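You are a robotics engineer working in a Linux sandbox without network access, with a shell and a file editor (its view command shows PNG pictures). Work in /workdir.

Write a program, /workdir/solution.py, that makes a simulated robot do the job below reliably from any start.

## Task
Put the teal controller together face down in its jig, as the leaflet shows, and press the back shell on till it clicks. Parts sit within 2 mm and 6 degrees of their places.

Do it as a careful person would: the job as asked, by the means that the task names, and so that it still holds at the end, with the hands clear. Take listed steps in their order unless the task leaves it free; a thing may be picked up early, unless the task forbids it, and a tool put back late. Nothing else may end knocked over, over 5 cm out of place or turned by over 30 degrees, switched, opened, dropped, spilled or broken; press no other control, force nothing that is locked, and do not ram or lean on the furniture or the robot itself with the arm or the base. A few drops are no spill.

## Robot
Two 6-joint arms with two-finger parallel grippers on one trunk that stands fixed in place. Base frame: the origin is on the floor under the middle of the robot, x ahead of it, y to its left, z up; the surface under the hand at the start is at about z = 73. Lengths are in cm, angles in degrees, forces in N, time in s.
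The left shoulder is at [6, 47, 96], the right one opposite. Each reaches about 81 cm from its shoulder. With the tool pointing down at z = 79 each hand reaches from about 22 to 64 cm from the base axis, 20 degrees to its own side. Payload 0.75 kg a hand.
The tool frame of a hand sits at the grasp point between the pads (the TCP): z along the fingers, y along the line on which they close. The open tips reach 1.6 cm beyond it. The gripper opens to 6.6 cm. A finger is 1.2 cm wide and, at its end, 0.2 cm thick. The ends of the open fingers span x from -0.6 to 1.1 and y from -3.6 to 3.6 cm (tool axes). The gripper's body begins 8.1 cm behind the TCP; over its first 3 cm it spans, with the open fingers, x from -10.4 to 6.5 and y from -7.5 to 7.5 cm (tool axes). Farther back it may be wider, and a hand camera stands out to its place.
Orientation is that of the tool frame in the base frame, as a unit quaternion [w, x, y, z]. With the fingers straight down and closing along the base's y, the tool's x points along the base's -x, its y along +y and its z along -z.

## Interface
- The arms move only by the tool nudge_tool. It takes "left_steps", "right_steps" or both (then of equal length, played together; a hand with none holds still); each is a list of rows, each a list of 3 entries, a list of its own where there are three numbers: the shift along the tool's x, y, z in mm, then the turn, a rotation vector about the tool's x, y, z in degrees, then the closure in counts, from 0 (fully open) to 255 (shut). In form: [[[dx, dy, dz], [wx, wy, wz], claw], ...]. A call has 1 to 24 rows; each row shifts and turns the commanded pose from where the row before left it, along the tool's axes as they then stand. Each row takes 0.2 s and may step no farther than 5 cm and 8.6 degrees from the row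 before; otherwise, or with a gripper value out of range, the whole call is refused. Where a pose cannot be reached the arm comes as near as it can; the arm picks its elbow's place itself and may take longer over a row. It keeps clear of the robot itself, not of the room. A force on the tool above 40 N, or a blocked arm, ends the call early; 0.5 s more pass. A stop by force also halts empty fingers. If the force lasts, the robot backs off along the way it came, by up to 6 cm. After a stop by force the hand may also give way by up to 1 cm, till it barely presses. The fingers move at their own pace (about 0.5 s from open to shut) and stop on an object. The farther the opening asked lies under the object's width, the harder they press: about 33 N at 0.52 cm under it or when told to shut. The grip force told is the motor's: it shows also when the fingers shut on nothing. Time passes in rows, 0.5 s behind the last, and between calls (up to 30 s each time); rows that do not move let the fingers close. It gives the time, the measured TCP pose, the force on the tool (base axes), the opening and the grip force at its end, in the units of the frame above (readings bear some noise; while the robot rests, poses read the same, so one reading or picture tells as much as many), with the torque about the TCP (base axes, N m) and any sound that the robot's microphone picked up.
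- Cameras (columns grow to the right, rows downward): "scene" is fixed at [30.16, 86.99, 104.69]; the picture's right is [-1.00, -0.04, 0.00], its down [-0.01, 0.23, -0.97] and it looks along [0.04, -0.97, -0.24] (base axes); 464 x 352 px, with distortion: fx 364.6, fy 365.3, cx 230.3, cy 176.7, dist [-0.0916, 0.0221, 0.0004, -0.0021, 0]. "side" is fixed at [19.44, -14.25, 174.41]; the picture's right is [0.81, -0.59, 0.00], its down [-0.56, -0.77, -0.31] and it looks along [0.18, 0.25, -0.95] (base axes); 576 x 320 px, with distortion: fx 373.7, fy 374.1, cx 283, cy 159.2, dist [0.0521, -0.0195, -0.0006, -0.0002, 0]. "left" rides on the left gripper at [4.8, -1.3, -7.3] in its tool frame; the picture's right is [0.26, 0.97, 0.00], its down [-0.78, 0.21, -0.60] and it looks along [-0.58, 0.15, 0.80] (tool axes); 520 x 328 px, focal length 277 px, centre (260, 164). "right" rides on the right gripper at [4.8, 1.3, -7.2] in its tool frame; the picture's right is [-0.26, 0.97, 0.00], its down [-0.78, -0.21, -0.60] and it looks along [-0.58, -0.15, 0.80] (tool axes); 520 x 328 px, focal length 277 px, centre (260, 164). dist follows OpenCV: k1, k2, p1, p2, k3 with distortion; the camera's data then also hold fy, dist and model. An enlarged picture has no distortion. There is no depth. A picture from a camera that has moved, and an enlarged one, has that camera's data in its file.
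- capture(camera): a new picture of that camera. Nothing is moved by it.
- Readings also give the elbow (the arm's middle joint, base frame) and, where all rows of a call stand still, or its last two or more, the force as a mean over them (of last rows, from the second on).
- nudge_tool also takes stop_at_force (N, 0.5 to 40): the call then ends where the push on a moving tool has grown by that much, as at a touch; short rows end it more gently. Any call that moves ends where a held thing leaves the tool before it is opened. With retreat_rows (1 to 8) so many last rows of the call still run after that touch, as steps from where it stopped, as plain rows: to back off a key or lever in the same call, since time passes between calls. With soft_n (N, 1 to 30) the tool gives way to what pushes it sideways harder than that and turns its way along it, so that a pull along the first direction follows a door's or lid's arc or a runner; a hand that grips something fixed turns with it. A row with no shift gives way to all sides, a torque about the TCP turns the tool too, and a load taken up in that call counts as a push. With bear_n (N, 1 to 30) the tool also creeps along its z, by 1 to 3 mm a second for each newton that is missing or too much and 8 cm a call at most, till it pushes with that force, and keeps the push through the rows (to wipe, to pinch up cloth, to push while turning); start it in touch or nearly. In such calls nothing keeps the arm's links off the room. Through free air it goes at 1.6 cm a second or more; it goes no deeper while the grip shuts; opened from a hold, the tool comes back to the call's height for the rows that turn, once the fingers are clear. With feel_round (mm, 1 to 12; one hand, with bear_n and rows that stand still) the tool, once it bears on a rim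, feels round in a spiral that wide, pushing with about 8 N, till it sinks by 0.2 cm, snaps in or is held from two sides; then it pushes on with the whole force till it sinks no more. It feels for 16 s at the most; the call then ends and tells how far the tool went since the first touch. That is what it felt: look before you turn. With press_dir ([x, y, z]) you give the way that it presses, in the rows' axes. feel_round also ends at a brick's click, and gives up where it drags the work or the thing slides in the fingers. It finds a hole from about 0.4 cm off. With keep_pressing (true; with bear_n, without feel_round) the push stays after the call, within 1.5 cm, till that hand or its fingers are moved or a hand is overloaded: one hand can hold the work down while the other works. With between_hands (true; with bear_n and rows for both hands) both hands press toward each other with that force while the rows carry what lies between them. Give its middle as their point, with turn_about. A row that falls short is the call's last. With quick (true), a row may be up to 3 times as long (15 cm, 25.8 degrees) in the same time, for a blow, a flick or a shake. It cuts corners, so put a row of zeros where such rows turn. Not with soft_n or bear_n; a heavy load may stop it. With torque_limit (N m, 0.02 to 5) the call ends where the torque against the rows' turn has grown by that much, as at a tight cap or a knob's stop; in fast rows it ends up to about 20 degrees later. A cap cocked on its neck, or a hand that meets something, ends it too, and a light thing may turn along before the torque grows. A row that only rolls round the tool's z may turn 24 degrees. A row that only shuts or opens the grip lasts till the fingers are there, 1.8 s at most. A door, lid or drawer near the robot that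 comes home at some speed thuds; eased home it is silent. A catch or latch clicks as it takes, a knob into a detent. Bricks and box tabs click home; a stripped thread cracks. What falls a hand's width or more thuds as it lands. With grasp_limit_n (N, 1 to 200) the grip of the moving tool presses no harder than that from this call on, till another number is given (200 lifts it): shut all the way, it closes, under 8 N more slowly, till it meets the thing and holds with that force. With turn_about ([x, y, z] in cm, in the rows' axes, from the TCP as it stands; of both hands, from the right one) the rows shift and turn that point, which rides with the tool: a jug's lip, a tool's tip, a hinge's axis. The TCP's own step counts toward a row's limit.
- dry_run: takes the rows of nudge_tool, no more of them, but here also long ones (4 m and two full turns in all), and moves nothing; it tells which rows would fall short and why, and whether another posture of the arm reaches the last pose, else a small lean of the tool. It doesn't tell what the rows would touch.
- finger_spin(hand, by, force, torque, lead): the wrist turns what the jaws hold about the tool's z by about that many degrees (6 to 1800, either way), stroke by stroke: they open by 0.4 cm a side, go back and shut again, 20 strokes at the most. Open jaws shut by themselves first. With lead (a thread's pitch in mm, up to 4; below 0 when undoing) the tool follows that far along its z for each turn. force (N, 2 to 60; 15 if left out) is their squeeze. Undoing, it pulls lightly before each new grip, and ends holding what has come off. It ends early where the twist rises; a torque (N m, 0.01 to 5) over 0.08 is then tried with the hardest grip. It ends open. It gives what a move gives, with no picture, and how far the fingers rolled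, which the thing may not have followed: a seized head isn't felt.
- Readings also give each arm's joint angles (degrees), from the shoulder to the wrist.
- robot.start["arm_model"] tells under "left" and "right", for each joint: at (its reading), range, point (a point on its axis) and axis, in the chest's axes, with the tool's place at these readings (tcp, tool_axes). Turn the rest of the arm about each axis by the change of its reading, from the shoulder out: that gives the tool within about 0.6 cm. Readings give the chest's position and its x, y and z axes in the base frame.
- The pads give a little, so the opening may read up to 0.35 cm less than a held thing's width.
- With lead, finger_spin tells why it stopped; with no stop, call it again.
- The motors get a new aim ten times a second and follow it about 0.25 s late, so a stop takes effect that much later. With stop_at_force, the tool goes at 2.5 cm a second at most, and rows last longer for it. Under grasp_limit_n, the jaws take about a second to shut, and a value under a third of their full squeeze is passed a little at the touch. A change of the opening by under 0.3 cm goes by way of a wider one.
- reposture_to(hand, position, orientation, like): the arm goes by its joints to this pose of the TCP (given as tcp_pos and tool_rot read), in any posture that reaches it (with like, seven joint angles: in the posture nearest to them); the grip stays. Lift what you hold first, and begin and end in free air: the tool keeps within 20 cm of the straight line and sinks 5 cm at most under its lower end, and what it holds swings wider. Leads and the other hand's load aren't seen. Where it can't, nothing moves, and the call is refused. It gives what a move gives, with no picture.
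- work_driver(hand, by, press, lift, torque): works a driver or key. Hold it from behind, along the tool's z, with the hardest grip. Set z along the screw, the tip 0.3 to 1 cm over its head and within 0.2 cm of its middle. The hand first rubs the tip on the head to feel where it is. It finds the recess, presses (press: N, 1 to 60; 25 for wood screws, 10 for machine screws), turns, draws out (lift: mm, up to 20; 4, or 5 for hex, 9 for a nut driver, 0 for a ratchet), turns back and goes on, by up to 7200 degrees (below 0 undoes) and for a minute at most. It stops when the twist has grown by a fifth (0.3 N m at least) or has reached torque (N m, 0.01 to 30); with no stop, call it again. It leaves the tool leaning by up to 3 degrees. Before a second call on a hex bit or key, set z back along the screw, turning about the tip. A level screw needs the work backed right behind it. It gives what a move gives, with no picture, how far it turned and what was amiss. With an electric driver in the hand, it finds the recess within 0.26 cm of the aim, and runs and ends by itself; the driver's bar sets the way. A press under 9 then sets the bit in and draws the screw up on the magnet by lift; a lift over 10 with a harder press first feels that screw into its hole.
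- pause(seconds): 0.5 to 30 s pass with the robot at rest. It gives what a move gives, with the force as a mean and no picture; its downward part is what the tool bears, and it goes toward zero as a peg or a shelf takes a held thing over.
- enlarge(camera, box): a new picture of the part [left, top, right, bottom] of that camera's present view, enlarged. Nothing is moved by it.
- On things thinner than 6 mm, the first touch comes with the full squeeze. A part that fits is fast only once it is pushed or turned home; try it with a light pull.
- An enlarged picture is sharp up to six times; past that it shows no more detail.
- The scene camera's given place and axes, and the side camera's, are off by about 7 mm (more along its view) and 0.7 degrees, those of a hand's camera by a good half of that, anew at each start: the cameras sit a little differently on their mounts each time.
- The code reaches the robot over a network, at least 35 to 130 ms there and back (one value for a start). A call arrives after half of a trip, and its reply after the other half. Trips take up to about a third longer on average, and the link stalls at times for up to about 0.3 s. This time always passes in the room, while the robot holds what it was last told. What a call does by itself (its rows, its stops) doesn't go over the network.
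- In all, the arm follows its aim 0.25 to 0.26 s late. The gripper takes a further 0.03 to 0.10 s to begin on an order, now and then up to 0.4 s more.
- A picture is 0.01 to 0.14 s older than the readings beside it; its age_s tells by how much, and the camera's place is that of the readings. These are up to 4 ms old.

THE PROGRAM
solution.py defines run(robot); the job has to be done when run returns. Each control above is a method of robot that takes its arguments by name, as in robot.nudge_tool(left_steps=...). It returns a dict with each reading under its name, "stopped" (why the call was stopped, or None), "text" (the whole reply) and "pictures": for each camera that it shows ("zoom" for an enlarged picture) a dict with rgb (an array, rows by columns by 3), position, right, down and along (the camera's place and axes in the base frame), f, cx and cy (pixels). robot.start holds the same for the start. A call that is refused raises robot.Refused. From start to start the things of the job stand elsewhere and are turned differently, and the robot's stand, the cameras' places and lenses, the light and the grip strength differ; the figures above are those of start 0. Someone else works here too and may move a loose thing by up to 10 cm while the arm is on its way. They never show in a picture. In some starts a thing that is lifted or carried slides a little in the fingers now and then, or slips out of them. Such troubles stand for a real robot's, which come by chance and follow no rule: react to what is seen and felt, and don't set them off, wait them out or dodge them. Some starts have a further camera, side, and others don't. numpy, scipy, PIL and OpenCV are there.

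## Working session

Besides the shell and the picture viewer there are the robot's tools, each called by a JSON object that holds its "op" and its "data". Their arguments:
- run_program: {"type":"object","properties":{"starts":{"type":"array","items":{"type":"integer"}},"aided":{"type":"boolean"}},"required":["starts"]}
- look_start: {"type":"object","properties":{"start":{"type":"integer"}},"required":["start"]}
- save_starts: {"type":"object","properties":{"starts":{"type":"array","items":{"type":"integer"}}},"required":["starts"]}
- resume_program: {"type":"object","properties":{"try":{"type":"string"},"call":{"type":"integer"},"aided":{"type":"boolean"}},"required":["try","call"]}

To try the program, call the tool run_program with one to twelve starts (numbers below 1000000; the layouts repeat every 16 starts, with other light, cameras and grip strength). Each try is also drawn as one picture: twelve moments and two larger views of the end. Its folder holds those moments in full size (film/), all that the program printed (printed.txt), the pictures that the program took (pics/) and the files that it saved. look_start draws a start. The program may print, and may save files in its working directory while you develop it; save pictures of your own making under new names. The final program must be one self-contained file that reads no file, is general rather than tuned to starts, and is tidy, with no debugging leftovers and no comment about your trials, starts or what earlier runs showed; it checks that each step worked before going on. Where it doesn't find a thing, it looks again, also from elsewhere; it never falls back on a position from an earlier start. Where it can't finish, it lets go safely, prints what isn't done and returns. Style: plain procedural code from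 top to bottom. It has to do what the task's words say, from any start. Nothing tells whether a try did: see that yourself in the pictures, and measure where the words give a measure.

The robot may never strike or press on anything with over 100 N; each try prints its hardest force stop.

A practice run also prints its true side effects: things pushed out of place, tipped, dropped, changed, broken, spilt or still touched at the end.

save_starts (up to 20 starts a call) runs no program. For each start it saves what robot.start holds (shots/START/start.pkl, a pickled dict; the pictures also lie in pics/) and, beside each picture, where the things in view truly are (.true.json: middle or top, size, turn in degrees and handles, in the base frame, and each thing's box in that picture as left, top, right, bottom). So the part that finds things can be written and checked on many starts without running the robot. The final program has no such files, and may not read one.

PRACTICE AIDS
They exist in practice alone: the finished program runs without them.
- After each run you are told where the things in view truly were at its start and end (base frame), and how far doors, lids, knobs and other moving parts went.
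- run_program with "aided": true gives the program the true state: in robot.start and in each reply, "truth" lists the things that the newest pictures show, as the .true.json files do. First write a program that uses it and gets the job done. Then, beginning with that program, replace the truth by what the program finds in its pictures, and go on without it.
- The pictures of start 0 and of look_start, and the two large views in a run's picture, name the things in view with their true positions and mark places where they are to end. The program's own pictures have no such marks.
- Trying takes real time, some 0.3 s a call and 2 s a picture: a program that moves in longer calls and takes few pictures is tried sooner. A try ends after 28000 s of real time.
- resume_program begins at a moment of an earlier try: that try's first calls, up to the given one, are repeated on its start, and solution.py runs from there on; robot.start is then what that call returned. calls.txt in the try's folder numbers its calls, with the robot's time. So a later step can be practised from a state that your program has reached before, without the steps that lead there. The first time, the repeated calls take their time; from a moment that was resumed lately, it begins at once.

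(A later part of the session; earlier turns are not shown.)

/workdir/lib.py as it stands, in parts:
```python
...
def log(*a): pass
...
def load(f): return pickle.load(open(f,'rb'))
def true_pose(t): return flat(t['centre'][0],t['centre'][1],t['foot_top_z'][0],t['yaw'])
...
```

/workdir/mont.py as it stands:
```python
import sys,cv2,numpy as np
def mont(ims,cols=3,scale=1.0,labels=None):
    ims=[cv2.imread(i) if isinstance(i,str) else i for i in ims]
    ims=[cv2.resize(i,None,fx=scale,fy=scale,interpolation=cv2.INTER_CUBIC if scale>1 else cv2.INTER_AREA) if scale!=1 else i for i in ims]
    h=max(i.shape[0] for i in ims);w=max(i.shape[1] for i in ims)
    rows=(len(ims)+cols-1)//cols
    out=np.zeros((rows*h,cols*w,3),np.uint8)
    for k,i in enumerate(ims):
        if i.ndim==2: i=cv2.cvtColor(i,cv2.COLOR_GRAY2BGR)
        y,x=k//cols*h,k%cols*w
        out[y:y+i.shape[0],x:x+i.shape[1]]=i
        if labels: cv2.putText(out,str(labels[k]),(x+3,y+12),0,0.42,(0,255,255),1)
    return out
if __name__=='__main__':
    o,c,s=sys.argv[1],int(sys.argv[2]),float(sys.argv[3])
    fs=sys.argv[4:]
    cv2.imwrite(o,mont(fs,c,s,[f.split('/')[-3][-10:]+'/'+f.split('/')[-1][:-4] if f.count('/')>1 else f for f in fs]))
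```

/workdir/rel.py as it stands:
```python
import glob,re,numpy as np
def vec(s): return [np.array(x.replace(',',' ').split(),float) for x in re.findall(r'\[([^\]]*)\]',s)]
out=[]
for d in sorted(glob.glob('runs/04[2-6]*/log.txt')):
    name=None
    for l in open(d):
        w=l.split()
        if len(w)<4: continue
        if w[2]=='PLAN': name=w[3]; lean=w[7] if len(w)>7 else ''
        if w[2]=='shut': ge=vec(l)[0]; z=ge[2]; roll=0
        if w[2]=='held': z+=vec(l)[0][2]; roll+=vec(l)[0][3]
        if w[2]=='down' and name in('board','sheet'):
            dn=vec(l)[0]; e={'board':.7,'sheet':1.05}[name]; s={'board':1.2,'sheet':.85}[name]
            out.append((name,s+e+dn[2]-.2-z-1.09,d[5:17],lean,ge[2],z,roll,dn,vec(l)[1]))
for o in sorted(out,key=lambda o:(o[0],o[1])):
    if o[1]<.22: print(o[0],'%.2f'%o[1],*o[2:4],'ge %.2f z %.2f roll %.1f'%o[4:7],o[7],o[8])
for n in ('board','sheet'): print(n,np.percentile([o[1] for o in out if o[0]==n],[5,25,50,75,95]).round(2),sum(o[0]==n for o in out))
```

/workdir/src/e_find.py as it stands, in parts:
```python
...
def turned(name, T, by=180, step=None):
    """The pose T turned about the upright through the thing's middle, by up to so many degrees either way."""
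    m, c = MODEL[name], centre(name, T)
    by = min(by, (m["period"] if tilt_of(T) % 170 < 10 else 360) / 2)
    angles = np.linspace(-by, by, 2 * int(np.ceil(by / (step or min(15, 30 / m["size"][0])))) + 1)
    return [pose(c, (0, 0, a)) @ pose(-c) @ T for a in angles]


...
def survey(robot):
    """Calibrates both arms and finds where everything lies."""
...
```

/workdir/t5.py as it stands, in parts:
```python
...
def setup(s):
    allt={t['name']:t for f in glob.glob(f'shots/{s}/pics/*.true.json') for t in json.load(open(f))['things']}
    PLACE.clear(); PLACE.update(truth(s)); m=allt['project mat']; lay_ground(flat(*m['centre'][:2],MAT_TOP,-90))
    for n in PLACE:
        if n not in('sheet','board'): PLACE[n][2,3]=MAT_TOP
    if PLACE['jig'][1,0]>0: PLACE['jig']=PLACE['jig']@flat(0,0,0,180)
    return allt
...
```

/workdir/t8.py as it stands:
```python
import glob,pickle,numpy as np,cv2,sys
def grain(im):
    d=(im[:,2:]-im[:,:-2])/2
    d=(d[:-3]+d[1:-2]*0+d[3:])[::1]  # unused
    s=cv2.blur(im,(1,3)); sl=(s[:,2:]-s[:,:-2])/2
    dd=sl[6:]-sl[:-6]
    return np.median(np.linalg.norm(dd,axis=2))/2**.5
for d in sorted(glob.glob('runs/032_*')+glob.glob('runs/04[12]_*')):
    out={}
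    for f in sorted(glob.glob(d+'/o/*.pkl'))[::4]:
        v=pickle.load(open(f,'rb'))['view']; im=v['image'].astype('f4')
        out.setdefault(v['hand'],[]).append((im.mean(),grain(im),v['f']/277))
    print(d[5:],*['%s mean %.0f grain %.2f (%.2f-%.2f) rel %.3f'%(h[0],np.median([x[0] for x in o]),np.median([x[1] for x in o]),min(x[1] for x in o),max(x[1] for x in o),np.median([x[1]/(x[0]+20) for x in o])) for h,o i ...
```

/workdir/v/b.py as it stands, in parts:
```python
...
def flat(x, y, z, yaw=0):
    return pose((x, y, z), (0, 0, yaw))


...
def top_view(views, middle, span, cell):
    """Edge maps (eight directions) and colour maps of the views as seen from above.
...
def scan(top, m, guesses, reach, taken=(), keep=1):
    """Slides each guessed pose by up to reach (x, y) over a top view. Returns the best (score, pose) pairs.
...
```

```bash
cd /workdir && grep -n "PLAN board" runs/046_start139/log.txt | head -3; awk '/PLAN board/{f=1} f{print; n++} n>45{exit}' runs/046_start139/log.txt | grep -v '^   #' | cut -c1-220; python3 rel.py | tail -30
```

```text
297: 745.0 c460 PLAN board 0.6 right lean 20 4.8 None
 745.0 c460 PLAN board 0.6 right lean 20 4.8 None
 748.8 c462 see#98 board r r1.5 q 0.89 seen 0.82 paint 0.41 share 0.84 next 0.89 [ 62.07 -26.09  74.53] yaw -97.6 tilt 0.2 err [-0.43 -0.59] yaw -0.6 tilt(true) 0 z 0.03 0.3s
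 751.0 c464 settled 2 [ 0.03  0.11  0.16 -0.09  0.15  0.09]
 751.0 c465 see#99 board r r0.6 q 0.90 seen 0.83 paint 0.46 share 0.82 next 0.90 [ 62.05 -26.09  74.53] yaw -97.6 tilt 0.0 err [-0.45 -0.59] yaw -0.6 tilt(true) 0 z 0.03 0.3s
 755.4 c470 settled 5 [ 0.26 -0.01  0.35  0.01  0.26  0.06]
 756.9 c471 shut 4.7 21.2 grip error [-0.02  0.    0.2  -0.41  0.06  0.14]
 758.1 c473 see#100 board r r0.3 q 0.92 seen 0.83 paint 0.76 share 0.73 next 0.92 [ 61.75 -26.08  75.89] yaw -97.6 tilt 3.0  0.5s
 758.1 c473 held change [-0.02 -0.01  0.08 -2.89 -0.28 -0.01] opening 4.7
 761.3 c475 see#101 board r r0.3 q 0.91 seen 0.82 paint 0.56 share 0.73 next 0.91 [ 61.78 -16.96  81.3 ] yaw -90.9 tilt 1.2  0.3s
 761.3 c475 held change [ 0.   -0.   -0.01  0.27  0.06  0.06] opening 4.7
 761.3 c476 see#102 jig r r2.0 q 0.80 seen 0.83 paint 0.63 share 0.33 next 0.79 [ 53.8  -13.01  73.64] yaw -90.7 tilt 0.6  0.3s
 761.3 c476 jig change [-0.09  0.02  0.12 -0.23 -0.21  0.11]
 764.5 c477 CHECKPOINT over board
 766.7 c479 settled 2 [-0.36  0.44 -0.08 -0.04  0.11  0.23]
 766.7 c480 see#103 seat change [ 0.1  -0.07 -0.05  0.01 -0.09 -0.15] seen 0.80 share 0.15
 770.0 c484 settled 4 [ 0.59  0.53 -0.5  -0.4   0.2  -0.02]
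 770.0 c484 before [0.07 0.09 0.36]
 771.0 c485 after [-0.11 -0.01 -0.29] [-5.  -2.4  1. ]
 771.8 c486 further [-0.08 -0.04 -0.39] [-7.2 -4.3  2.3]
 771.8 c487 see#104 seat change [ 0.   -0.04 -0.02  0.04  0.01 -0.1 ] seen 0.82 share 0.24
 771.8 c487 seen at [-0.03 -0.03 -0.37]
 773.4 c488 down [-0.06 -0.06 -0.32] [ 2.1  1.  -4.3]
 779.0 c492 see#105 under [-0.45  0.3  -0.17  0.34  0.92 -1.42] seen 0.52 share 0.81
 783.6 c494 see#106 under [-0.2  -0.74  0.2  -1.13  1.03 -0.24] seen 0.52 share 0.88
 786.0 c496 candidate board [ 52.19 -21.76  74.07]
 786.0 c497 see#107 board r r1.5 q 0.60 seen 0.53 paint 0.47 share 0.72 next 0.59 [ 52.15 -21.21  74.67] yaw -87.2 tilt 2.3 err [-0.84 -9.2 ] yaw 27.8 tilt(true) 8 z -14.93 0.2s
 786.0 c498 see#108 board r r1.5 q 0.61 seen 0.52 paint 0.59 share 0.76 next 0.58 [ 51.99 -21.42  74.7 ] yaw 94.4 tilt 2.0 err [-1.   -9.42] yaw -150.6 tilt(true) 8 z -14.90 0.7s
 786.0 c498 candidate board [ 49.76 -24.84  73.6 ]
 786.0 c499 see#109 board r r1.5 q 0.60 seen 0.52 paint 0.90 share 0.91 next 0.59 [ 49.34 -25.52  73.43] yaw -152.4 tilt 3.4 err [ -3.67 -13.51] yaw -37.4 tilt(true) 8 z -16.17 0.2s
 786.0 c500 see#110 board r r1.5 q 0.63 seen 0.54 paint 0.62 share 1.00 next 0.57 [ 49.08 -25.98  74.15] yaw -66.8 tilt 7.5 err [ -3.89 -14.  ] yaw 48.2 tilt(true) 8 z -15.45 0.7s
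 786.0 c500 candidate board [ 52.35 -19.39  74.1 ]
 786.0 c501 see#111 board r r1.5 q 0.53 seen 0.46 paint 0.67 share 0.48 next 0.52 [ 53.2  -20.33  73.89] yaw 134.3 tilt 6.2 err [ 0.23 -8.35] yaw -110.7 tilt(true) 8 z -15.81 0.2s
 786.0 c502 see#112 board r r1.5 q 0.59 seen 0.52 paint 0.47 share 0.63 next 0.58 [ 52.73 -20.92  74.61] yaw 81.4 tilt 2.9 err [-0.25 -8.92] yaw -163.6 tilt(true) 8 z -15.09 0.7s
 792.8 c504 candidate board [ 49.28 -19.24  73.6 ]
 792.8 c505 see#113 board r r1.5 q 0.55 seen 0.47 paint 0.57 share 0.60 next 0.54 [ 48.87 -17.82  73.51] yaw -57.0 tilt 1.4 err [-10.74   2.58] yaw 84.0 tilt(true) 30 z -12.39 0.2s
 792.8 c506 see#114 board r r1.5 q 0.57 seen 0.51 paint 0.86 share 0.46 next 0.57 [ 50.07 -18.99  74.19] yaw -63.1 tilt 10.3 err [-9.49  1.43] yaw 77.9 tilt(true) 30 z -11.71 0.8s
 792.8 c506 candidate board [53.74 -8.85 74.84]
 792.8 c507 see#115 board r r1.5 q 0.46 seen 0.50 paint -0.02 share 0.41 next 0.43 [53.8  -9.38 75.21] yaw -144.9 tilt 1.4 err [-5.81 11.02] yaw -3.9 tilt(true) 30 z -10.69 0.2s
 792.8 c508 see#116 board r r1.5 q 0.69 seen 0.61 paint 0.52 share 0.48 next 0.61 [53.85 -6.73 73.96] yaw 124.1 tilt 5.1 err [-5.77 13.65] yaw -94.9 tilt(true) 30 z -11.94 0.7s
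 792.8 c508 candidate board [ 55.72 -14.38  75.6 ]
 792.8 c509 see#117 board r r1.5 q 0.62 seen 0.53 paint 0.77 share 0.94 next 0.61 [ 55.8  -13.44  75.88] yaw 144.7 tilt 4.3 err [-3.82  6.97] yaw -74.3 tilt(true) 30 z -10.02 0.2s
 792.8 c510 see#118 board r r1.5 q 0.64 seen 0.55 paint 0.64 share 0.96 next 0.62 [ 56.17 -13.45  76.17] yaw -44.5 tilt 4.0 err [-3.45  6.95] yaw 96.5 tilt(true) 30 z -9.73 0.8s
 843.2 c538 RESYNC [ 0.    0.   -0.42  0.    0.39  0.  ]
 846.0 c541 candidate board [ 72.11 -20.33  77.47]
 852.0 c544 see#119 board r r1.5 q 0.56 seen 0.51 paint 0.32 share 1.00 next 0.55 [ 73.62 -19.94  77.71] yaw 7.7 tilt 1.1 err [9.82 2.76] yaw 27.7 tilt(true) 33 z -9.19 0.4s
 852.0 c545 see#120 board r r1.5 q 0.59 seen 0.50 paint 0.66 share 1.00 next 0.58 [ 72.72 -19.24  77.74] yaw -76.0 tilt 4.0 err [8.92 3.45] yaw -56.0 tilt(true) 33 z -9.16 1.1s
board 0.19 046_start135 15 ge 0.00 z 0.09 roll -1.7 [ 0.02 -0.01 -0.33] [-2.1 -1.   1.9]
board 0.19 045_start91/ 25 ge 0.15 z 0.18 roll -1.5 [-0.01  0.04 -0.24] [0.8 0.5 1.6]
board 0.20 042_start79/ 35 ge 0.02 z 0.02 roll 2.8 [-0.1  -0.08 -0.39] [ 2.1  1.6 -3.3]
board 0.21 045_start92/ 25 ge 0.02 z 0.05 roll -1.7 [ 0.03  0.06 -0.35] [-5.4 -4.9  2.2]
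sheet -0.11 046_start132 15 ge 0.01 z 0.28 roll -1.6 [-0.08  0.04 -0.44] [-4.9 -4.9  3.8]
sheet -0.04 046_start130 25 ge 0.03 z 0.03 roll -1.1 [-0.1  -0.11 -0.62] [ 7.2  4.2 -3.8]
sheet -0.02 045_start88/ 25 ge -0.10 z -0.03 roll 0.5 [-0.06  0.04 -0.66] [ 2.2  0.3 -2.7]
sheet 0.03 046_start131 25 ge 0.06 z 0.13 roll -4.2 [-0.1  -0.05 -0.45] [ 1.6  2.2 -4.4]
sheet 0.04 045_start95/ 35 ge 0.03 z 0.10 roll -1.4 [-0.13 -0.2  -0.47] [12.2  8.9 -5. ]
sheet 0.05 046_start128 15 ge 0.05 z 0.11 roll -0.8 [-0.08  0.05 -0.45] [-5.4  4.7  1.2]
sheet 0.05 045_start92/ 15 ge 0.06 z 0.12 roll 1.7 [-0.06  0.07 -0.44] [-6.2  5.3  1.2]
sheet 0.06 046_start135 20 ge -0.03 z 0.15 roll 3.0 [-0.09 -0.11 -0.4 ] [-2.7 -2.2  1.8]
sheet 0.07 042_start66/ 25 ge 0.03 z 0.07 roll -0.1 [-0.1  -0.02 -0.47] [ 4.9  3.5 -2.8]
sheet 0.08 044_start75/ 20 ge 0.02 z 0.06 roll -0.6 [ 0.05 -0.08 -0.47] [ 4.1  3.  -4.2]
sheet 0.09 044_start67/ 25 ge -0.01 z 0.18 roll -5.0 [-0.09 -0.06 -0.34] [-2.1 -1.1  2.4]
sheet 0.09 045_start83/ 25 ge 0.09 z 0.10 roll 0.2 [-0.07 -0.08 -0.42] [-1.8 -1.6  1.4]
sheet 0.12 045_start86/ 25 ge -0.02 z 0.08 roll -1.6 [-0.1   0.07 -0.41] [-1.4  0.9  0.3]
sheet 0.12 046_start139 15 ge -0.04 z 0.02 roll -0.7 [-0.1  -0.1  -0.47] [1.  0.8 2.2]
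sheet 0.16 045_start82/ 25 ge 0.00 z 0.00 roll 0.3 [-0.02 -0.09 -0.45] [ 9.3  5.5 -2.8]
sheet 0.17 045_start93/ 15 ge -0.07 z 0.06 roll -2.8 [-0.09 -0.1  -0.38] [-3.5 -3.   1.8]
sheet 0.18 045_start81/ 15 ge -0.00 z 0.07 roll -0.5 [-0.09  0.06 -0.36] [-3.6  0.6  2.6]
sheet 0.19 046_start142 30 ge -0.06 z 0.09 roll 4.0 [-0.1  -0.01 -0.33] [12.8  9.2 -4.3]
sheet 0.19 046_start67/ 25 ge -0.01 z 0.02 roll 0.6 [-0.08 -0.09 -0.4 ] [-2.9 -2.2  2.9]
sheet 0.20 045_start99/ 25 ge 0.02 z 0.03 roll 0.7 [ 0.01 -0.05 -0.38] [-8.7 -5.8  2.2]
sheet 0.20 046_start137 15 ge -0.05 z 0.01 roll 1.7 [-0.08 -0.1  -0.4 ] [-5.2 -4.4  1.5]
sheet 0.21 046_start138 15 ge -0.04 z 0.00 roll -0.4 [-0.08 -0.11 -0.4 ] [-3.5 -3.3  2.4]
sheet 0.22 042_start78/ 30 ge 0.00 z 0.02 roll -0.1 [-0.08 -0.06 -0.37] [-3.5 -1.1  1.5]
sheet 0.22 046_start135 30 ge 0.07 z -0.07 roll -4.1 [-0.1  -0.06 -0.46] [ 5.6  3.4 -5.5]
board [0.04 0.17 0.22 0.31 0.39] 28
sheet [-0.03  0.06  0.16  0.21  0.29] 29
```

```bash
cd /workdir && grep -v '^   #' runs/046_start135/log.txt | awk '/found jig/{f=1} f{print}' | head -14 | cut -c1-200;  grep -v '^   #' runs/046_start135/log.txt | awk '/PLAN white/{f=1} f{print; n++} n>70{exit}' | cut -c1-220
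```

```text
 170.2 c70 found jig [ 46.79 -11.2   73.6 ] -90 err [-0.21 -0.2 ] yaw -0.4 tilt(true) 0 z -0.00
 170.2 c70 found front [34.2 23.2 73.6] -47 err [-0. -0.] yaw 1.9 tilt(true) 0 z 0.00
 170.2 c70 found board [ 52.2 -30.8  74.5] -95 err [-0.3 -0.3] yaw 2.3 tilt(true) 0 z 0.00
 170.2 c70 found sheet [35.4 -9.2 74.5] 85 err [-0.1 -0.2] yaw 179.0 tilt(true) 0 z 0.00
 170.2 c70 found back [ 41.2 -29.2  73.6] -94 err [-0.1 -0.1] yaw 0.7 tilt(true) 0 z 0.00
 170.2 c70 found battery [ 42.4 -40.8  73.6] -30 err [-0.5 -0.2] yaw 4.0 tilt(true) 0 z 0.00
 170.2 c70 found motor [ 37.  -46.   73.6] -60 err [  8.4 -14.4] yaw 92.0 tilt(true) 0 z 0.00
 170.2 c70 found purple [ 39.  -17.6  73.6] -90 err [-0.2 -0.1] yaw 0.0 tilt(true) 0 z 0.00
 170.2 c70 found orange [44.  12.4 73.6] -90 err [ 0.  -0.1] yaw 0.0 tilt(true) 0 z 0.00
 170.2 c70 found white [ 28.8 -31.4  73.6] -90 err [ -0.7 -18.6] yaw -0.0 tilt(true) 0 z 0.00
 170.2 c70 found yellow [40.4  1.2 73.6] -90 err [-0.2 -0.2] yaw 0.0 tilt(true) 0 z 0.00
 170.2 c70 found key [32.2  8.8 73.6] -120 err [-0.2 -0.1] yaw 13.0 tilt(true) 0 z 0.00
 170.2 c70 CHECKPOINT surveyed
 170.2 c70 JIG GAIN -0.0 [0. 0. 0. 0. 0. 0.] 0.016115725859787725
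 399.0 c221 PLAN white 0.1 right lean 15 1.4 None
 410.9 c225 see#53 white r r1.5 q 0.63 seen 0.54 paint 1.00 share 1.00 next 0.59 [ 28.28 -31.58  74.45] yaw -83.6 tilt 2.0 err [ -1.24 -18.78] yaw 0.0 tilt(true) 0 z 0.85 0.1s
 410.9 c226 see#54 white r r1.5 q 0.75 seen 0.69 paint 1.00 share 1.00 next 0.63 [ 27.91 -31.11  75.79] yaw -42.5 tilt 80.6 err [ -1.31 -18.84] yaw 0.0 tilt(true) 0 z 2.19 0.7s
 410.9 c226 lies otherwise [  0.32  -1.63  -0.   -75.95  17.58 -20.51]
 410.9 c226 PLAN white 2.5 right lean 30 1.4 None
 422.9 c229 see#55 white r r1.5 q 0.59 seen 0.50 paint 1.00 share 0.85 next 0.56 [ 27.3  -30.16  75.58] yaw 167.4 tilt 92.8 err [ -2.28 -17.95] yaw 0.0 tilt(true) 0 z 1.98 0.2s
 422.9 c230 see#56 white r r1.5 q 0.55 seen 0.49 paint 1.00 share 0.76 next 0.55 [ 27.21 -31.48  76.58] yaw -147.8 tilt 176.2 err [ -2.31 -18.64] yaw -0.0 tilt(true) 0 z 2.98 0.8s
 427.4 c232 candidate white [ 29.03 -31.59  73.6 ]
 427.4 c233 see#57 white r r1.5 q 0.65 seen 0.56 paint 1.00 share 1.00 next 0.64 [ 28.9  -31.46  73.75] yaw -7.6 tilt 3.9 err [ -0.56 -18.68] yaw 0.0 tilt(true) 0 z 0.15 0.1s
 427.4 c234 see#58 white r r1.5 q 0.73 seen 0.67 paint 1.00 share 1.00 next 0.65 [ 29.81 -32.29  76.74] yaw 117.9 tilt 77.1 err [  0.04 -18.97] yaw -0.0 tilt(true) 0 z 3.14 0.6s
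 427.4 c234 candidate white [ 28.39 -31.91  73.6 ]
 427.4 c235 see#59 white r r1.5 q 0.65 seen 0.56 paint 1.00 share 1.00 next 0.62 [ 28.86 -31.43  73.69] yaw -2.5 tilt 5.1 err [ -0.6  -18.66] yaw 0.0 tilt(true) 0 z 0.09 0.1s
 427.4 c236 see#60 white r r1.5 q 0.73 seen 0.67 paint 1.00 share 1.00 next 0.65 [ 29.79 -32.29  76.68] yaw 149.4 tilt 77.4 err [  0.02 -18.97] yaw 0.0 tilt(true) 0 z 3.08 0.6s
 427.4 c236 candidate white [ 20.02 -24.47  73.  ]
 427.4 c237 see#61 white r r1.5 q 0.58 seen 0.49 paint 1.00 share 1.00 next 0.58 [ 20.11 -24.59  72.9 ] yaw 9.5 tilt 9.4 err [ -9.47 -11.83] yaw 0.0 tilt(true) 0 z -0.70 0.2s
 427.4 c238 see#62 white r r1.5 q 0.59 seen 0.50 paint 1.00 share 1.00 next 0.59 [ 20.46 -24.83  73.35] yaw -2.8 tilt 11.2 err [ -9.16 -12.05] yaw 0.0 tilt(true) 0 z -0.25 1.5s
 433.5 c240 candidate white [ 28.87 -31.11  73.6 ]
 433.5 c241 see#63 white r r1.5 q 0.68 seen 0.59 paint 1.00 share 1.00 next 0.65 [ 28.69 -30.78  74.68] yaw 9.8 tilt 4.0 err [ -0.82 -18.02] yaw 0.0 tilt(true) 0 z 1.08 0.2s
 433.5 c242 see#64 white r r1.5 q 0.74 seen 0.68 paint 1.00 share 1.00 next 0.72 [ 28.41 -30.25  75.98] yaw -64.0 tilt 68.2 err [ -0.82 -17.94] yaw 0.0 tilt(true) 0 z 2.38 0.8s
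 433.5 c242 candidate white [ 27.27 -32.07  73.6 ]
 433.5 c243 see#65 white r r1.5 q 0.69 seen 0.60 paint 1.00 share 1.00 next 0.64 [ 28.6  -30.85  74.66] yaw 4.7 tilt 4.0 err [ -0.86 -18.07] yaw 0.0 tilt(true) 0 z 1.06 0.2s
 433.5 c244 see#66 white r r1.5 q 0.76 seen 0.70 paint 0.93 share 1.00 next 0.73 [ 27.92 -30.52  75.96] yaw -32.5 tilt 68.2 err [ -1.32 -18.21] yaw 0.0 tilt(true) 0 z 2.36 0.6s
 433.5 c244 candidate white [ 22.75 -26.27  88.  ]
 433.5 c245 see#67 white r r1.5 q 0.59 seen 0.50 paint 0.80 share 1.00 next 0.58 [ 23.73 -26.58  88.8 ] yaw 3.4 tilt 13.7 err [ -5.77 -13.64] yaw 0.0 tilt(true) 0 z 15.20 0.2s
 433.5 c246 see#68 white r r1.5 q 0.63 seen 0.57 paint 0.93 share 1.00 next 0.61 [ 23.18 -26.09  88.63] yaw -85.9 tilt 69.2 err [ -6.3  -13.85] yaw 0.0 tilt(true) 0 z 15.03 0.7s
 485.1 c277 candidate white [48.59 -7.01 75.38]
 490.0 c280 see#69 white r r1.5 q 0.88 seen 0.79 paint 1.00 share 1.00 next 0.65 [47.56 -7.56 76.31] yaw -11.1 tilt 3.2 err [18.03  5.23] yaw -0.0 tilt(true) 0 z 2.71 0.1s
 490.0 c280 PLAN white 0.0 right lean 10 1.4 None
 496.8 c283 see#70 white r r1.5 q 0.95 seen 0.86 paint 1.00 share 1.00 next 0.93 [48.12 -7.11 75.59] yaw -85.6 tilt 6.4 err [18.63  5.76] yaw 0.0 tilt(true) 0 z 1.99 0.1s
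 499.0 c285 settled 2 [-0.07 -0.08 -0.21 -0.17  0.2   0.1 ]
 499.0 c286 see#71 white r r0.6 q 0.84 seen 0.75 paint 0.55 share 0.50 next 0.81 [48.05 -7.17 74.18] yaw -85.5 tilt 6.8 err [18.58  5.69] yaw -0.0 tilt(true) 0 z 0.58 0.1s
 499.0 c287 see#72 white r r0.6 q 0.70 seen 0.73 paint -0.53 share 0.71 next 0.68 [48.44 -6.64 74.37] yaw -149.4 tilt 22.2 err [18.81  5.97] yaw -0.0 tilt(true) 0 z 0.77 0.7s
 508.9 c297 BLOCKED [ 0.15  1.75  1.64  0.01 -0.33 -0.32] [ 1.48 -6.57 -8.32 -0.4   0.6   0.08]
 511.6 c299 PLAN white inf left lean -50 1.4 None
 511.6 c299 SHOVE white inf None inf
 516.2 c301 see#73 under [ 0.    0.    0.   -0.07 -0.33 -0.06] seen 0.82 share 0.99
 516.2 c302 see#74 white r r0.4 q 0.77 seen 0.72 paint 0.62 share 0.50 next 0.73 [48.35 -7.01 74.11] yaw -92.3 tilt 9.6 err [18.76  5.75] yaw 0.0 tilt(true) 0 z 0.51 0.6s
 516.2 c302 SEATED white [-0.25  0.17 -0.    9.06  3.41 -2.22] -0.20 [73.6, 74.8] 0
 520.5 c304 see#75 under [-0.04  0.01 -0.05  0.13 -0.16 -0.14] seen 0.82 share 1.00
 520.5 c305 see#76 white r r0.4 q 0.68 seen 0.59 paint 0.68 share 0.65 next 0.67 [48.46 -7.38 74.42] yaw -87.8 tilt 1.5 err [18.96  5.41] yaw -0.0 tilt(true) 0 z 0.82 0.6s
 520.5 c305 SEATED white [ 0.17  0.25  0.   -0.85  1.51  2.69] 0.16 [73.6, 74.8] 0
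 520.5 c305 PLAN white inf left lean -50 1.4 None
 520.5 c305 SHOVE white inf None inf
 525.7 c307 candidate white [48.28 -7.07 75.31]
 525.7 c308 see#77 white r r1.5 q 0.96 seen 0.87 paint 1.00 share 1.00 next 0.96 [48.29 -7.14 76.41] yaw -2.4 tilt 3.5 err [18.82  5.66] yaw 0.0 tilt(true) 0 z 2.81 0.1s
 525.7 c308 PLAN white 0.3 right lean 20 1.4 None
 527.9 c310 see#78 white r r1.5 q 0.95 seen 0.86 paint 1.00 share 1.00 next 0.86 [47.   -5.9  75.43] yaw -79.8 tilt 4.9 err [17.55  6.89] yaw 0.0 tilt(true) 0 z 1.83 0.1s
 527.9 c310 lies otherwise [ 0.76 -1.31  1.32 -0.   -0.    0.  ]
 527.9 c310 PLAN white 0.4 right lean 5 1.4 None
 544.2 c314 see#79 white r r1.5 q 0.83 seen 0.83 paint -0.62 share 1.00 next 0.77 [47.11 -5.85 75.44] yaw -90.6 tilt 5.6 err [17.66  6.94] yaw 0.0 tilt(true) 0 z 1.84 0.1s
 544.2 c315 see#80 white r r1.5 q 0.90 seen 0.85 paint 0.59 share 0.51 next 0.87 [48.22 -7.08 76.  ] yaw 2.1 tilt 177.0 err [18.7  5.7] yaw -0.0 tilt(true) 0 z 2.40 0.6s
 544.2 c315 lies otherwise [  0.91   1.49   4.42  10.9  176.71   0.81]
 544.2 c315 PLAN white inf left lean -50 1.4 None
 544.2 c315 SHOVE white inf None inf
 550.0 c317 see#81 under [ 0.03 -0.01  0.05 -0.36  0.29  0.11] seen 0.80 share 0.83
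 550.0 c318 see#82 white r r0.4 q 0.69 seen 0.64 paint 1.00 share 0.88 next 0.68 [48.52 -7.58 74.94] yaw -98.6 tilt 14.0 err [19.08  5.09] yaw 0.0 tilt(true) 0 z 1.34 0.6s
 550.0 c318 SEATED white [ 0.02  0.15 -0.   -6.84 12.04 -7.37] 0.63 [73.6, 74.8] 0
 557.2 c321 see#83 under [ 0.   -0.    0.01  0.17 -0.14  0.06] seen 0.83 share 0.99
 557.2 c322 see#84 white r r0.4 q 0.77 seen 0.68 paint 1.00 share 0.46 next 0.74 [48.21 -7.07 74.08] yaw -89.9 tilt 0.7 err [18.72  5.72] yaw -0.0 tilt(true) 0 z 0.48 0.5s
 557.2 c322 SEATED white [-0.21  0.02 -0.   -0.19  0.67  0.43] -0.24 [73.6, 74.8] 0
 557.2 c322 PLAN white inf left lean -50 1.4 None
 557.2 c322 SHOVE white inf None inf
 561.6 c324 see#85 under [-0.02  0.03 -0.01  0.1  -0.05 -0.02] seen 0.83 share 0.99
 561.6 c325 see#86 white r r0.4 q 0.76 seen 0.73 paint 1.00 share 0.42 next 0.75 [48.48 -7.5  73.75] yaw -91.3 tilt 12.1 err [18.85  5.32] yaw -0.0 tilt(true) 0 z 0.15 0.5s
 561.6 c325 SEATED white [ 0.08  0.13  0.   11.87 -2.   -0.71] -0.56 [73.6, 74.8] 0
 568.9 c328 see#87 under [ 0.04 -0.05 -0.   -0.19  0.25 -0.14] seen 0.81 share 0.83
 568.9 c329 see#88 white r r0.4 q 0.73 seen 0.68 paint 0.71 share 0.77 next 0.65 [48.38 -7.51 74.82] yaw -89.1 tilt 15.7 err [18.98  5.16] yaw -0.0 tilt(true) 0 z 1.22 0.6s
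 568.9 c329 SEATED white [-0.01  0.09 -0.   -8.55 12.84  2.41] 0.50 [73.6, 74.8] 0
 568.9 c329 PLAN white inf left lean -50 1.4 None
 568.9 c329 SHOVE white inf None inf
 574.2 c331 candidate white [45.78 -7.3  75.38]
```

```bash
cd /workdir && cat lib.py; ls runs/046_start135/pics | head -30; python3 - <<'E'
import pickle,numpy as np,cv2
d=pickle.load(open('/workdir/runs/046_start135/survey.pkl','rb'))
ims=[v['image'][...,::-1] for v in d['views']]
print(len(ims), {k:(t['centre'],t['yaw']) for k,t in d['truth'].items()})
rows=[np.hstack(ims[i:i+4]+[np.zeros_like(ims[0])]*(4-len(ims[i:i+4]))) for i in (7,11)]
cv2.imwrite('/workdir/v/a.png',np.vstack(rows))
E
```

```text
import glob,pickle,json,time,os,sys
for _f in sorted(glob.glob('/workdir/src/[a-y]_*.py')): exec(compile(open(_f).read(),_f,'exec'))
from mont import mont
def log(*a): pass
def checkpoint(a): pass
def trace(*a): pass
def shown(*a): pass
np.set_printoptions(precision=2,suppress=True,linewidth=200)
TRUE={'controller jig':'jig','front shell':'front','main board':'board','rubber key sheet':'sheet','back shell':'back','pouch battery':'battery','vibration motor':'motor','direction key':'key',
 **{c+' pad button':c for c in RINGS}}
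def load(f): return pickle.load(open(f,'rb'))
def true_pose(t): return flat(t['centre'][0],t['centre'][1],t['foot_top_z'][0],t['yaw'])
def truth(s):
    T={}
    for f in glob.glob(f'/workdir/shots/{s}/pics/*.true.json'):
        for t in json.load(open(f))['things']:
            if t['name'] in TRUE: T[TRUE[t['name']]]=true_pose(t)
    return T
def draw(view,items,scale=1,dim=True):
    im=np.clip(view['image'],0,255).astype('u1')[...,::-1].copy()
    if dim: im[view['free']==0]=(im[view['free']==0]*.6+[0,0,50]).astype('u1')
    im=cv2.resize(im,None,fx=scale,fy=scale,interpolation=cv2.INTER_CUBIC)
    for m,T,col in items:
        m=MODEL[m] if isinstance(m,str) else m
        P,_=edge_points(m,inv(T)[:3,3],max(4*norm(T[:3,3])/view['f']/scale,.02))
        for u in pixels(view,apply(T,P))*scale:
            if 0<=u[0]<im.shape[1] and 0<=u[1]<im.shape[0]: im[int(u[1]),int(u[0])]=col
    return im
def offline(true_cal=True):
    X,MM=load('/workdir/v/calx.pkl')
    for h in HANDS:
        cal=np.zeros(18)
        if true_cal:
            cal=X[h][:18].copy(); cal[12:]=twist(inv(nominal_mount(h))@MM[h]@pose(cal[12:15],cal[15:]))
        ARM[h]=dict(cal=cal,shifts=[],focal=276.7,balance=np.ones(3,"f4"),load=None)
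def old_view(f):
    d=load(f); take_readings(d['read'])
    h=min(HANDS,key=lambda h:norm(d['position']-np.array(d['read'][h+'_tcp_pos'])))
    v=dict(hand=h,q=ARM[h]['q'].copy(),opening=ARM[h]['opening'],f=d['f'],centre=np.array([d['cx'],d['cy']]),image=np.array(d['rgb'],np.float32))
    v['free']=unhidden(v); return v
def review(f):
    d=load(f); v=d['view']
    for h in HANDS:
        ARM.setdefault(h,dict(shifts=[],focal=276.7,balance=np.ones(3,'f4'),load=None))
        ARM[h]['cal']=d['cal'][h]
        if 'bal' in d: ARM[h]['balance']=d['bal'][h]
        ARM[h]['load'],ARM[h]['held']=d.get('held',{}).get(h,(None,None))
    v['image']=v['image'].astype('f4'); v['free']=unhidden(v)
    MODEL['jig']=jig_model(); FITTED.clear(); FITTED['jig']=np.eye(4)
    for n,T in d.get('fitted',{}).items():
        if n!='jig': FITTED[n]=T; MODEL['jig']=joined(MODEL['jig'],MODEL[n],T)
    if ARM[v['hand']]['load'] not in (None,d.get('name')): hide_load(v)
    return d,v
lay_ground(flat(43,0,MAT_TOP,-90)); ROOM['ground'][:]=TABLE_TOP
000_left.json
000_left.png
000_right.json
000_right.png
000_scene.json
000_scene.png
000_side.json
000_side.png
003_left.json
003_left.png
006_left.json
006_left.png
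008_left.json
008_left.png
010_left.json
010_left.png
013_left.json
013_left.png
015_left.json
015_left.png
017_left.json
017_left.png
021_right.json
021_right.png
024_right.json
024_right.png
026_right.json
026_right.png
028_right.json
028_right.pngTraceback (most recent call last):
  File "<stdin>", line 4, in <module>
KeyError: 'yaw'
```

View /workdir/v/a.png

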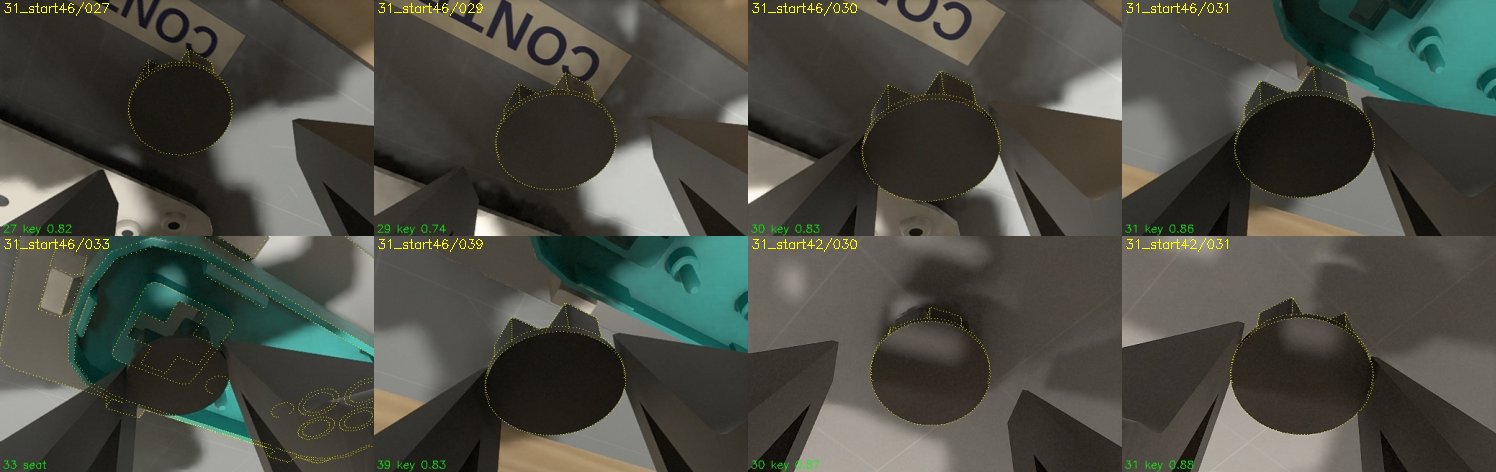

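```bash
cd /workdir && python3 - <<'E'
import pickle,numpy as np,cv2
d=pickle.load(open('/workdir/runs/046_start135/survey.pkl','rb'))
ims=[v['image'][...,::-1] for v in d['views']]
print(len(ims), {k:(t.get('centre'),t.get('yaw')) for k,t in d['truth'].items()})
rows=[np.hstack(ims[i:i+3]+[np.zeros_like(ims[0])]*(3-len(ims[i:i+3]))) for i in (7,10)]
cv2.imwrite('/workdir/v/a.png',np.vstack(rows))
E
grep -l survey.pkl *.py; cat n8.py | head -50
```

```text
14 {'jig': ([47.0, -11.0, 74.5], -90.0), 'front': ([34.2, 23.2, 74.5], -49.0), 'orange': ([44.0, 12.5, 74.2], 53.0), 'white': ([29.5, -12.8, 74.2], -178.0), 'purple': ([39.2, -17.5, 74.2], 168.0), 'yellow': ([40.6, 1.4, 74.2], 24.0), 'key': ([32.4, 8.9, 74.2], 47.0), 'sheet': ([35.5, -9.0, 74.7], -94.0), 'board': ([52.5, -30.5, 74.8], -97.0), 'battery': ([42.9, -40.6, 74.0], -34.0), 'motor': ([28.6, -31.6, 74.1], -152.0), 'back': ([41.3, -29.1, 74.5], -95.0), 'project mat': ([43.0, -11.0, 73.7], -90.0), 'orange t-shirt': ([73.6, -46.7, 76.2], None), 'controller leaflet': ([72.6, -12.1, 86.3], -94.0)}
harness.py
t9.py
from t7 import *
import lib
for run in sorted(glob.glob('runs/032_*')+glob.glob('runs/044_start[76]5')+glob.glob('runs/044_start6[67]')+glob.glob('runs/042_start7[89]')):
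    out=[]
    for cp in sorted(glob.glob(run+'/cp*.pkl'),key=lambda f:int(f.split('cp')[-1][:-4])):
        d=load(cp)
        if not (d['label']=='surveyed' or d['label'].startswith('done')) or d['label']=='done back': continue
        rest(cp); name=[n for n in SEAT if n not in FITTED][0]
        if STATUS[name]!='loose': continue
        start, goal, maps = on_ground(name, PLACE[name]), raised(goal_of(name), SEAT[name][4]), obstacles(name)
        out.append('%s %.0f/%.0f'%(name[:3],least_cost(name,start,GRIPS[name],maps),least_cost(name,goal,fitting(name),maps)))
    print(run[5:],*out)
```

View /workdir/v/a.png

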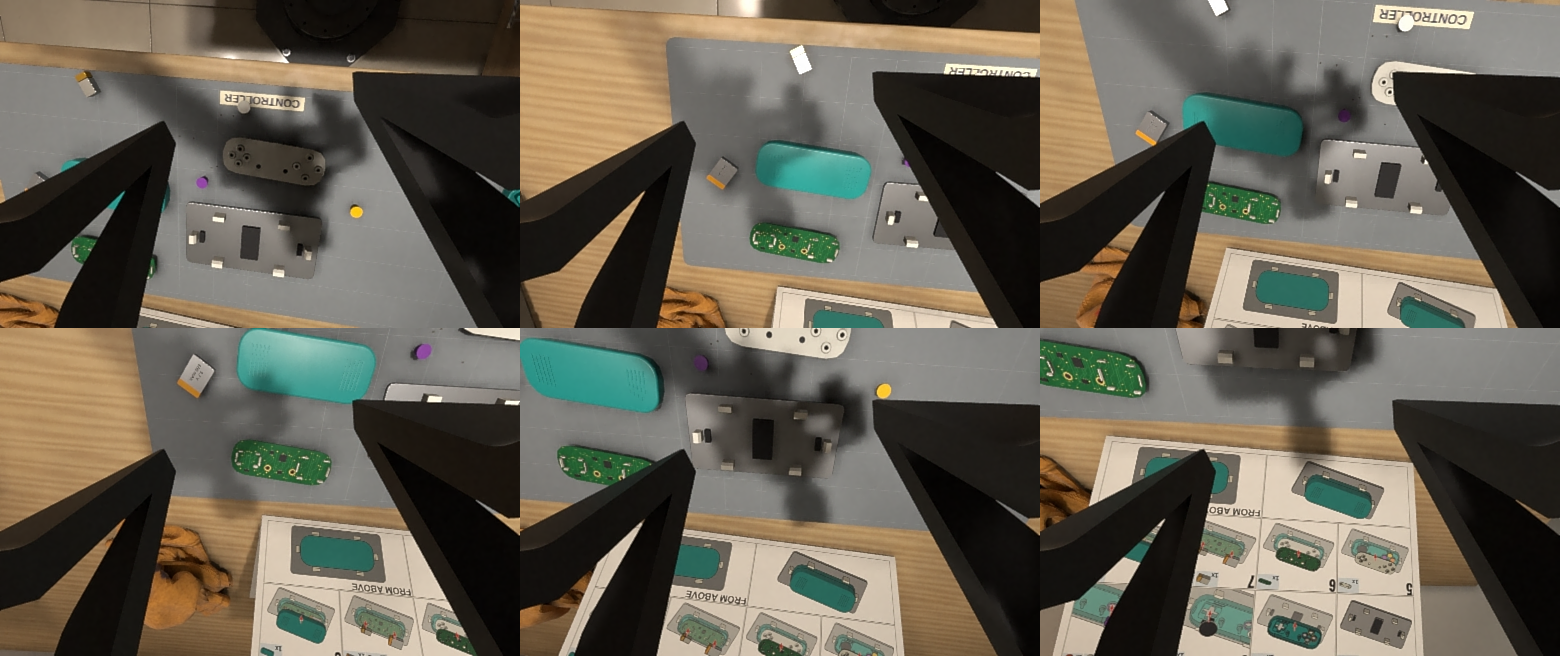

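```bash
cd /workdir && cat t9.py; cat t7.py; ls runs/*/survey.pkl | wc -l; python3 - <<'E'
import glob,re,numpy as np
def vec(s): return [np.array(x.replace(',',' ').split(),float) for x in re.findall(r'\[([^\]]*)\]',s)]
bad=0;n=0
for d in sorted(glob.glob('/workdir/runs/0[34]*/log.txt')):
    ls=[l for l in open(d) if ' found ' in l and 'err' in l]
    n+=bool(ls)
    for l in ls:
        v=vec(l)
        if np.linalg.norm(v[1])>1.5: print(d[14:27],l.strip()[:120])
print(n)
E
```

```text
from t8 import *
for d in sorted(glob.glob('runs/01[47]_*')):
    if not os.path.exists(d+'/survey.pkl'): continue
    S,views=setup(d)
    middle = np.r_[ROOM["mat"][:2, 3], FIELD[2]]
    top=top_view(views, middle, (29, 49), .2)
    tr=S['truth']
    taken=[(n,true_pose(tr[n])) for n in ('jig','front','board','sheet','back')]
    out=d[5:]
    for name in list(MODEL)[5:]:
        m=MODEL[name]
        guess = flat(*middle[:2], MAT_TOP, -90)
        out+='\n  %-8s'%name
        for p in (.35,.6,.8):
            f=scan(top,m,turned(name,guess),(17.5,37.5),taken,keep=4,painted=p)
            good=[s for s,T in f if norm(T[:2,3]-tr[name]['centre'][:2])<1.6]; bad=[s for s,T in f if norm(T[:2,3]-tr[name]['centre'][:2])>=1.6]
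            out+='  %.2f/%.2f'%(max(good+[0]),max(bad+[0]))
    print(out)
from lib import *
def rest(f):
    d=load(f)
    for k in ('ARM','PLACE','ROOM','FITTED','STATUS'): globals()[k].clear(); globals()[k].update(d[k])
    MODEL['jig']=d['jig']
def why(name):
    T=on_ground(name,PLACE[name]); maps=obstacles(name); ch=GRIPS[name]
    print(name,PLACE[name][:3,3],T[:3,3],tilt_of(T),yaw_of(T),'ground',ROOM['ground'][cells_of(T[:3,3])])
    for h in HANDS:
        tools=twins(name,T)[:,None]@np.array([g['pose'] for g in ch]); st=strain(h,tools)+strain(h,raised(tools,4.5))/4
        lev=abs(tools[...,2,1])<.4; ok=np.isfinite(st)&lev
        for i,j in sorted(zip(*np.nonzero(ok)),key=lambda ij:st[ij]+(tools[ij][2,1]/.15)**2)[:8]:
            w=ch[j]['width']; t=tools[i,j]; print(h,i,j,'w',w,'strain %.1f roll %.2f tilt %.0f'%(st[i,j],t[2,1],tilt_of(t@DOWN)),'fing %.2f body %.2f'%(clearance(t,np.r_[finger_points(w),finger_points(w+.6)],maps[0]),clearance(t,BODY,maps[2])))
if __name__=='__main__':
  for cp,o,name in (('runs/030_start26/cp387.pkl','runs/030_start26/o/088.pkl','yellow'),('runs/030_start18/cp470.pkl','runs/030_start18/o/103.pkl','yellow'),('runs/030_start30/cp663.pkl','runs/030_start30/o/156.pkl','motor')):
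    rest(cp); PLACE[name]=load(o)['found'][0]['pose']
    t=time.time(); p=plan_move(name); print('PLAN',p[0],p[1],p[2] and (p[2]['width'],np.arcsin(p[2]['pose'][2,0])/RAD),p[4] is not None and (p[4][:3,3],tilt_of(p[4])),time.time()-t)
    if p[4] is not None:
        PLACE[name]=p[4]; p=plan_move(name); print('THEN',p[0],p[1],p[2] and np.arcsin(p[2]['pose'][2,0])/RAD,p[4] is not None and (p[4][:3,3],tilt_of(p[4])))
    PLACE[name]=load(o)['found'][0]['pose']; print('shove',plan_shove(name)[:2])
91
046_start135/ 170.2 c70 found motor [ 37.  -46.   73.6] -60 err [  8.4 -14.4] yaw 92.0 tilt(true) 0 z 0.00
046_start135/ 170.2 c70 found white [ 28.8 -31.4  73.6] -90 err [ -0.7 -18.6] yaw -0.0 tilt(true) 0 z 0.00
60
```

```bash
cd /workdir && cat t8.py | head -20; cat > t40.py <<'E'
from t8 import *
import sys
runs=sys.argv[1:]
for d in runs:
    if not os.path.exists(d+'/survey.pkl'): continue
    S,views=setup(d)
    middle = np.r_[ROOM["mat"][:2, 3], FIELD[2]]
    t0=time.time()
    top=top_view(views, middle, (29, 49), .2)
    tr=S['truth']
    taken=[(n,true_pose(tr[n])) for n in ('jig','front','board','sheet','back')]
    out=d[5:]
    for name in ('battery','motor','white','key'):
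        m=MODEL[name]
        guess = flat(*middle[:2], MAT_TOP, -90)
        f=scan(top,m,turned(name,guess),(18.5,38.5),taken,keep=6)
        out+='\n  %-8s'%name+' '.join('%.2f%s'%(s,'*' if norm(T[:2,3]-tr[name]['centre'][:2])<1.6 else '(%.0f,%.0f)'%tuple(T[:2,3])) for s,T in f)
    print(out,'%.0fs'%(time.time()-t0))
E
python3 t40.py runs/046_start135 runs/046_start128 runs/046_start131
```

```text
import glob,pickle,numpy as np,cv2,sys
def grain(im):
    d=(im[:,2:]-im[:,:-2])/2
    d=(d[:-3]+d[1:-2]*0+d[3:])[::1]  # unused
    s=cv2.blur(im,(1,3)); sl=(s[:,2:]-s[:,:-2])/2
    dd=sl[6:]-sl[:-6]
    return np.median(np.linalg.norm(dd,axis=2))/2**.5
for d in sorted(glob.glob('runs/032_*')+glob.glob('runs/04[12]_*')):
    out={}
    for f in sorted(glob.glob(d+'/o/*.pkl'))[::4]:
        v=pickle.load(open(f,'rb'))['view']; im=v['image'].astype('f4')
        out.setdefault(v['hand'],[]).append((im.mean(),grain(im),v['f']/277))
    print(d[5:],*['%s mean %.0f grain %.2f (%.2f-%.2f) rel %.3f'%(h[0],np.median([x[0] for x in o]),np.median([x[1] for x in o]),min(x[1] for x in o),max(x[1] for x in o),np.median([x[1]/(x[0]+20) for x in o])) for h,o in sorted(out.items())])
032_start48 l mean 60 grain 1.29 (1.07-1.61) rel 0.017 r mean 65 grain 0.92 (0.79-1.17) rel 0.011
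032_start49 l mean 56 grain 1.46 (1.21-1.74) rel 0.019 r mean 78 grain 2.25 (1.92-2.44) rel 0.024
032_start52 l mean 65 grain 1.16 (0.93-1.36) rel 0.014 r mean 62 grain 0.68 (0.51-0.83) rel 0.008
032_start55 l mean 71 grain 1.44 (1.24-1.72) rel 0.016 r mean 71 grain 1.35 (1.11-1.52) rel 0.015
032_start56 l mean 52 grain 1.71 (1.55-1.84) rel 0.023 r mean 55 grain 0.73 (0.58-0.93) rel 0.009
032_start57 l mean 76 grain 0.83 (0.65-1.09) rel 0.009 r mean 66 grain 1.30 (1.14-1.59) rel 0.016
032_start59 l mean 69 grain 0.88 (0.80-1.03) rel 0.011 r mean 76 grain 1.39 (1.16-1.65) rel 0.015
032_start60 l mean 74 grain 1.43 (1.17-1.57) rel 0.015 r mean 74 grain 1.56 (1.36-1.92) rel 0.017
032_start61 l mean 60 grain 1.12 (1.01-1.26) rel 0.014 r mean 50 grain 1.11 (0.95-1.36) rel 0.016
032_start69 l mean 63 grain 1.64 (1.40-1.94) rel 0.020 r mean 61 grain 0.99 (0.82-1.26) rel 0.013
041_start102 l mean 57 grain 1.30 (1.09-1.50) rel 0.016 r mean 59 grain 0.60 (0.50-0.83) rel 0.008
042_start66 l mean 46 grain 1.10 (1.08-1.30) rel 0.017 r mean 62 grain 0.73 (0.58-1.03) rel 0.009
042_start67 l mean 76 grain 2.03 (2.00-2.06) rel 0.021 r mean 31 grain 1.74 (1.70-2.08) rel 0.034
042_start74 l mean 43 grain 0.51 (0.50-0.73) rel 0.008 r mean 54 grain 1.49 (1.35-1.80) rel 0.020
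042_start75 l mean 54 grain 0.99 (0.96-1.01) rel 0.014 r mean 52 grain 0.55 (0.51-0.77) rel 0.008
042_start78 l mean 73 grain 1.25 (1.07-1.52) rel 0.014 r mean 78 grain 0.76 (0.61-1.11) rel 0.008
042_start79 l mean 74 grain 1.82 (1.57-2.09) rel 0.019 r mean 66 grain 1.23 (1.07-1.57) rel 0.015Traceback (most recent call last):
  File "/workdir/t40.py", line 5, in <module>
    if not os.path.exists(d+'/survey.pkl'): continue
           ^^
NameError: name 'os' is not defined. Did you forget to import 'os'?
```

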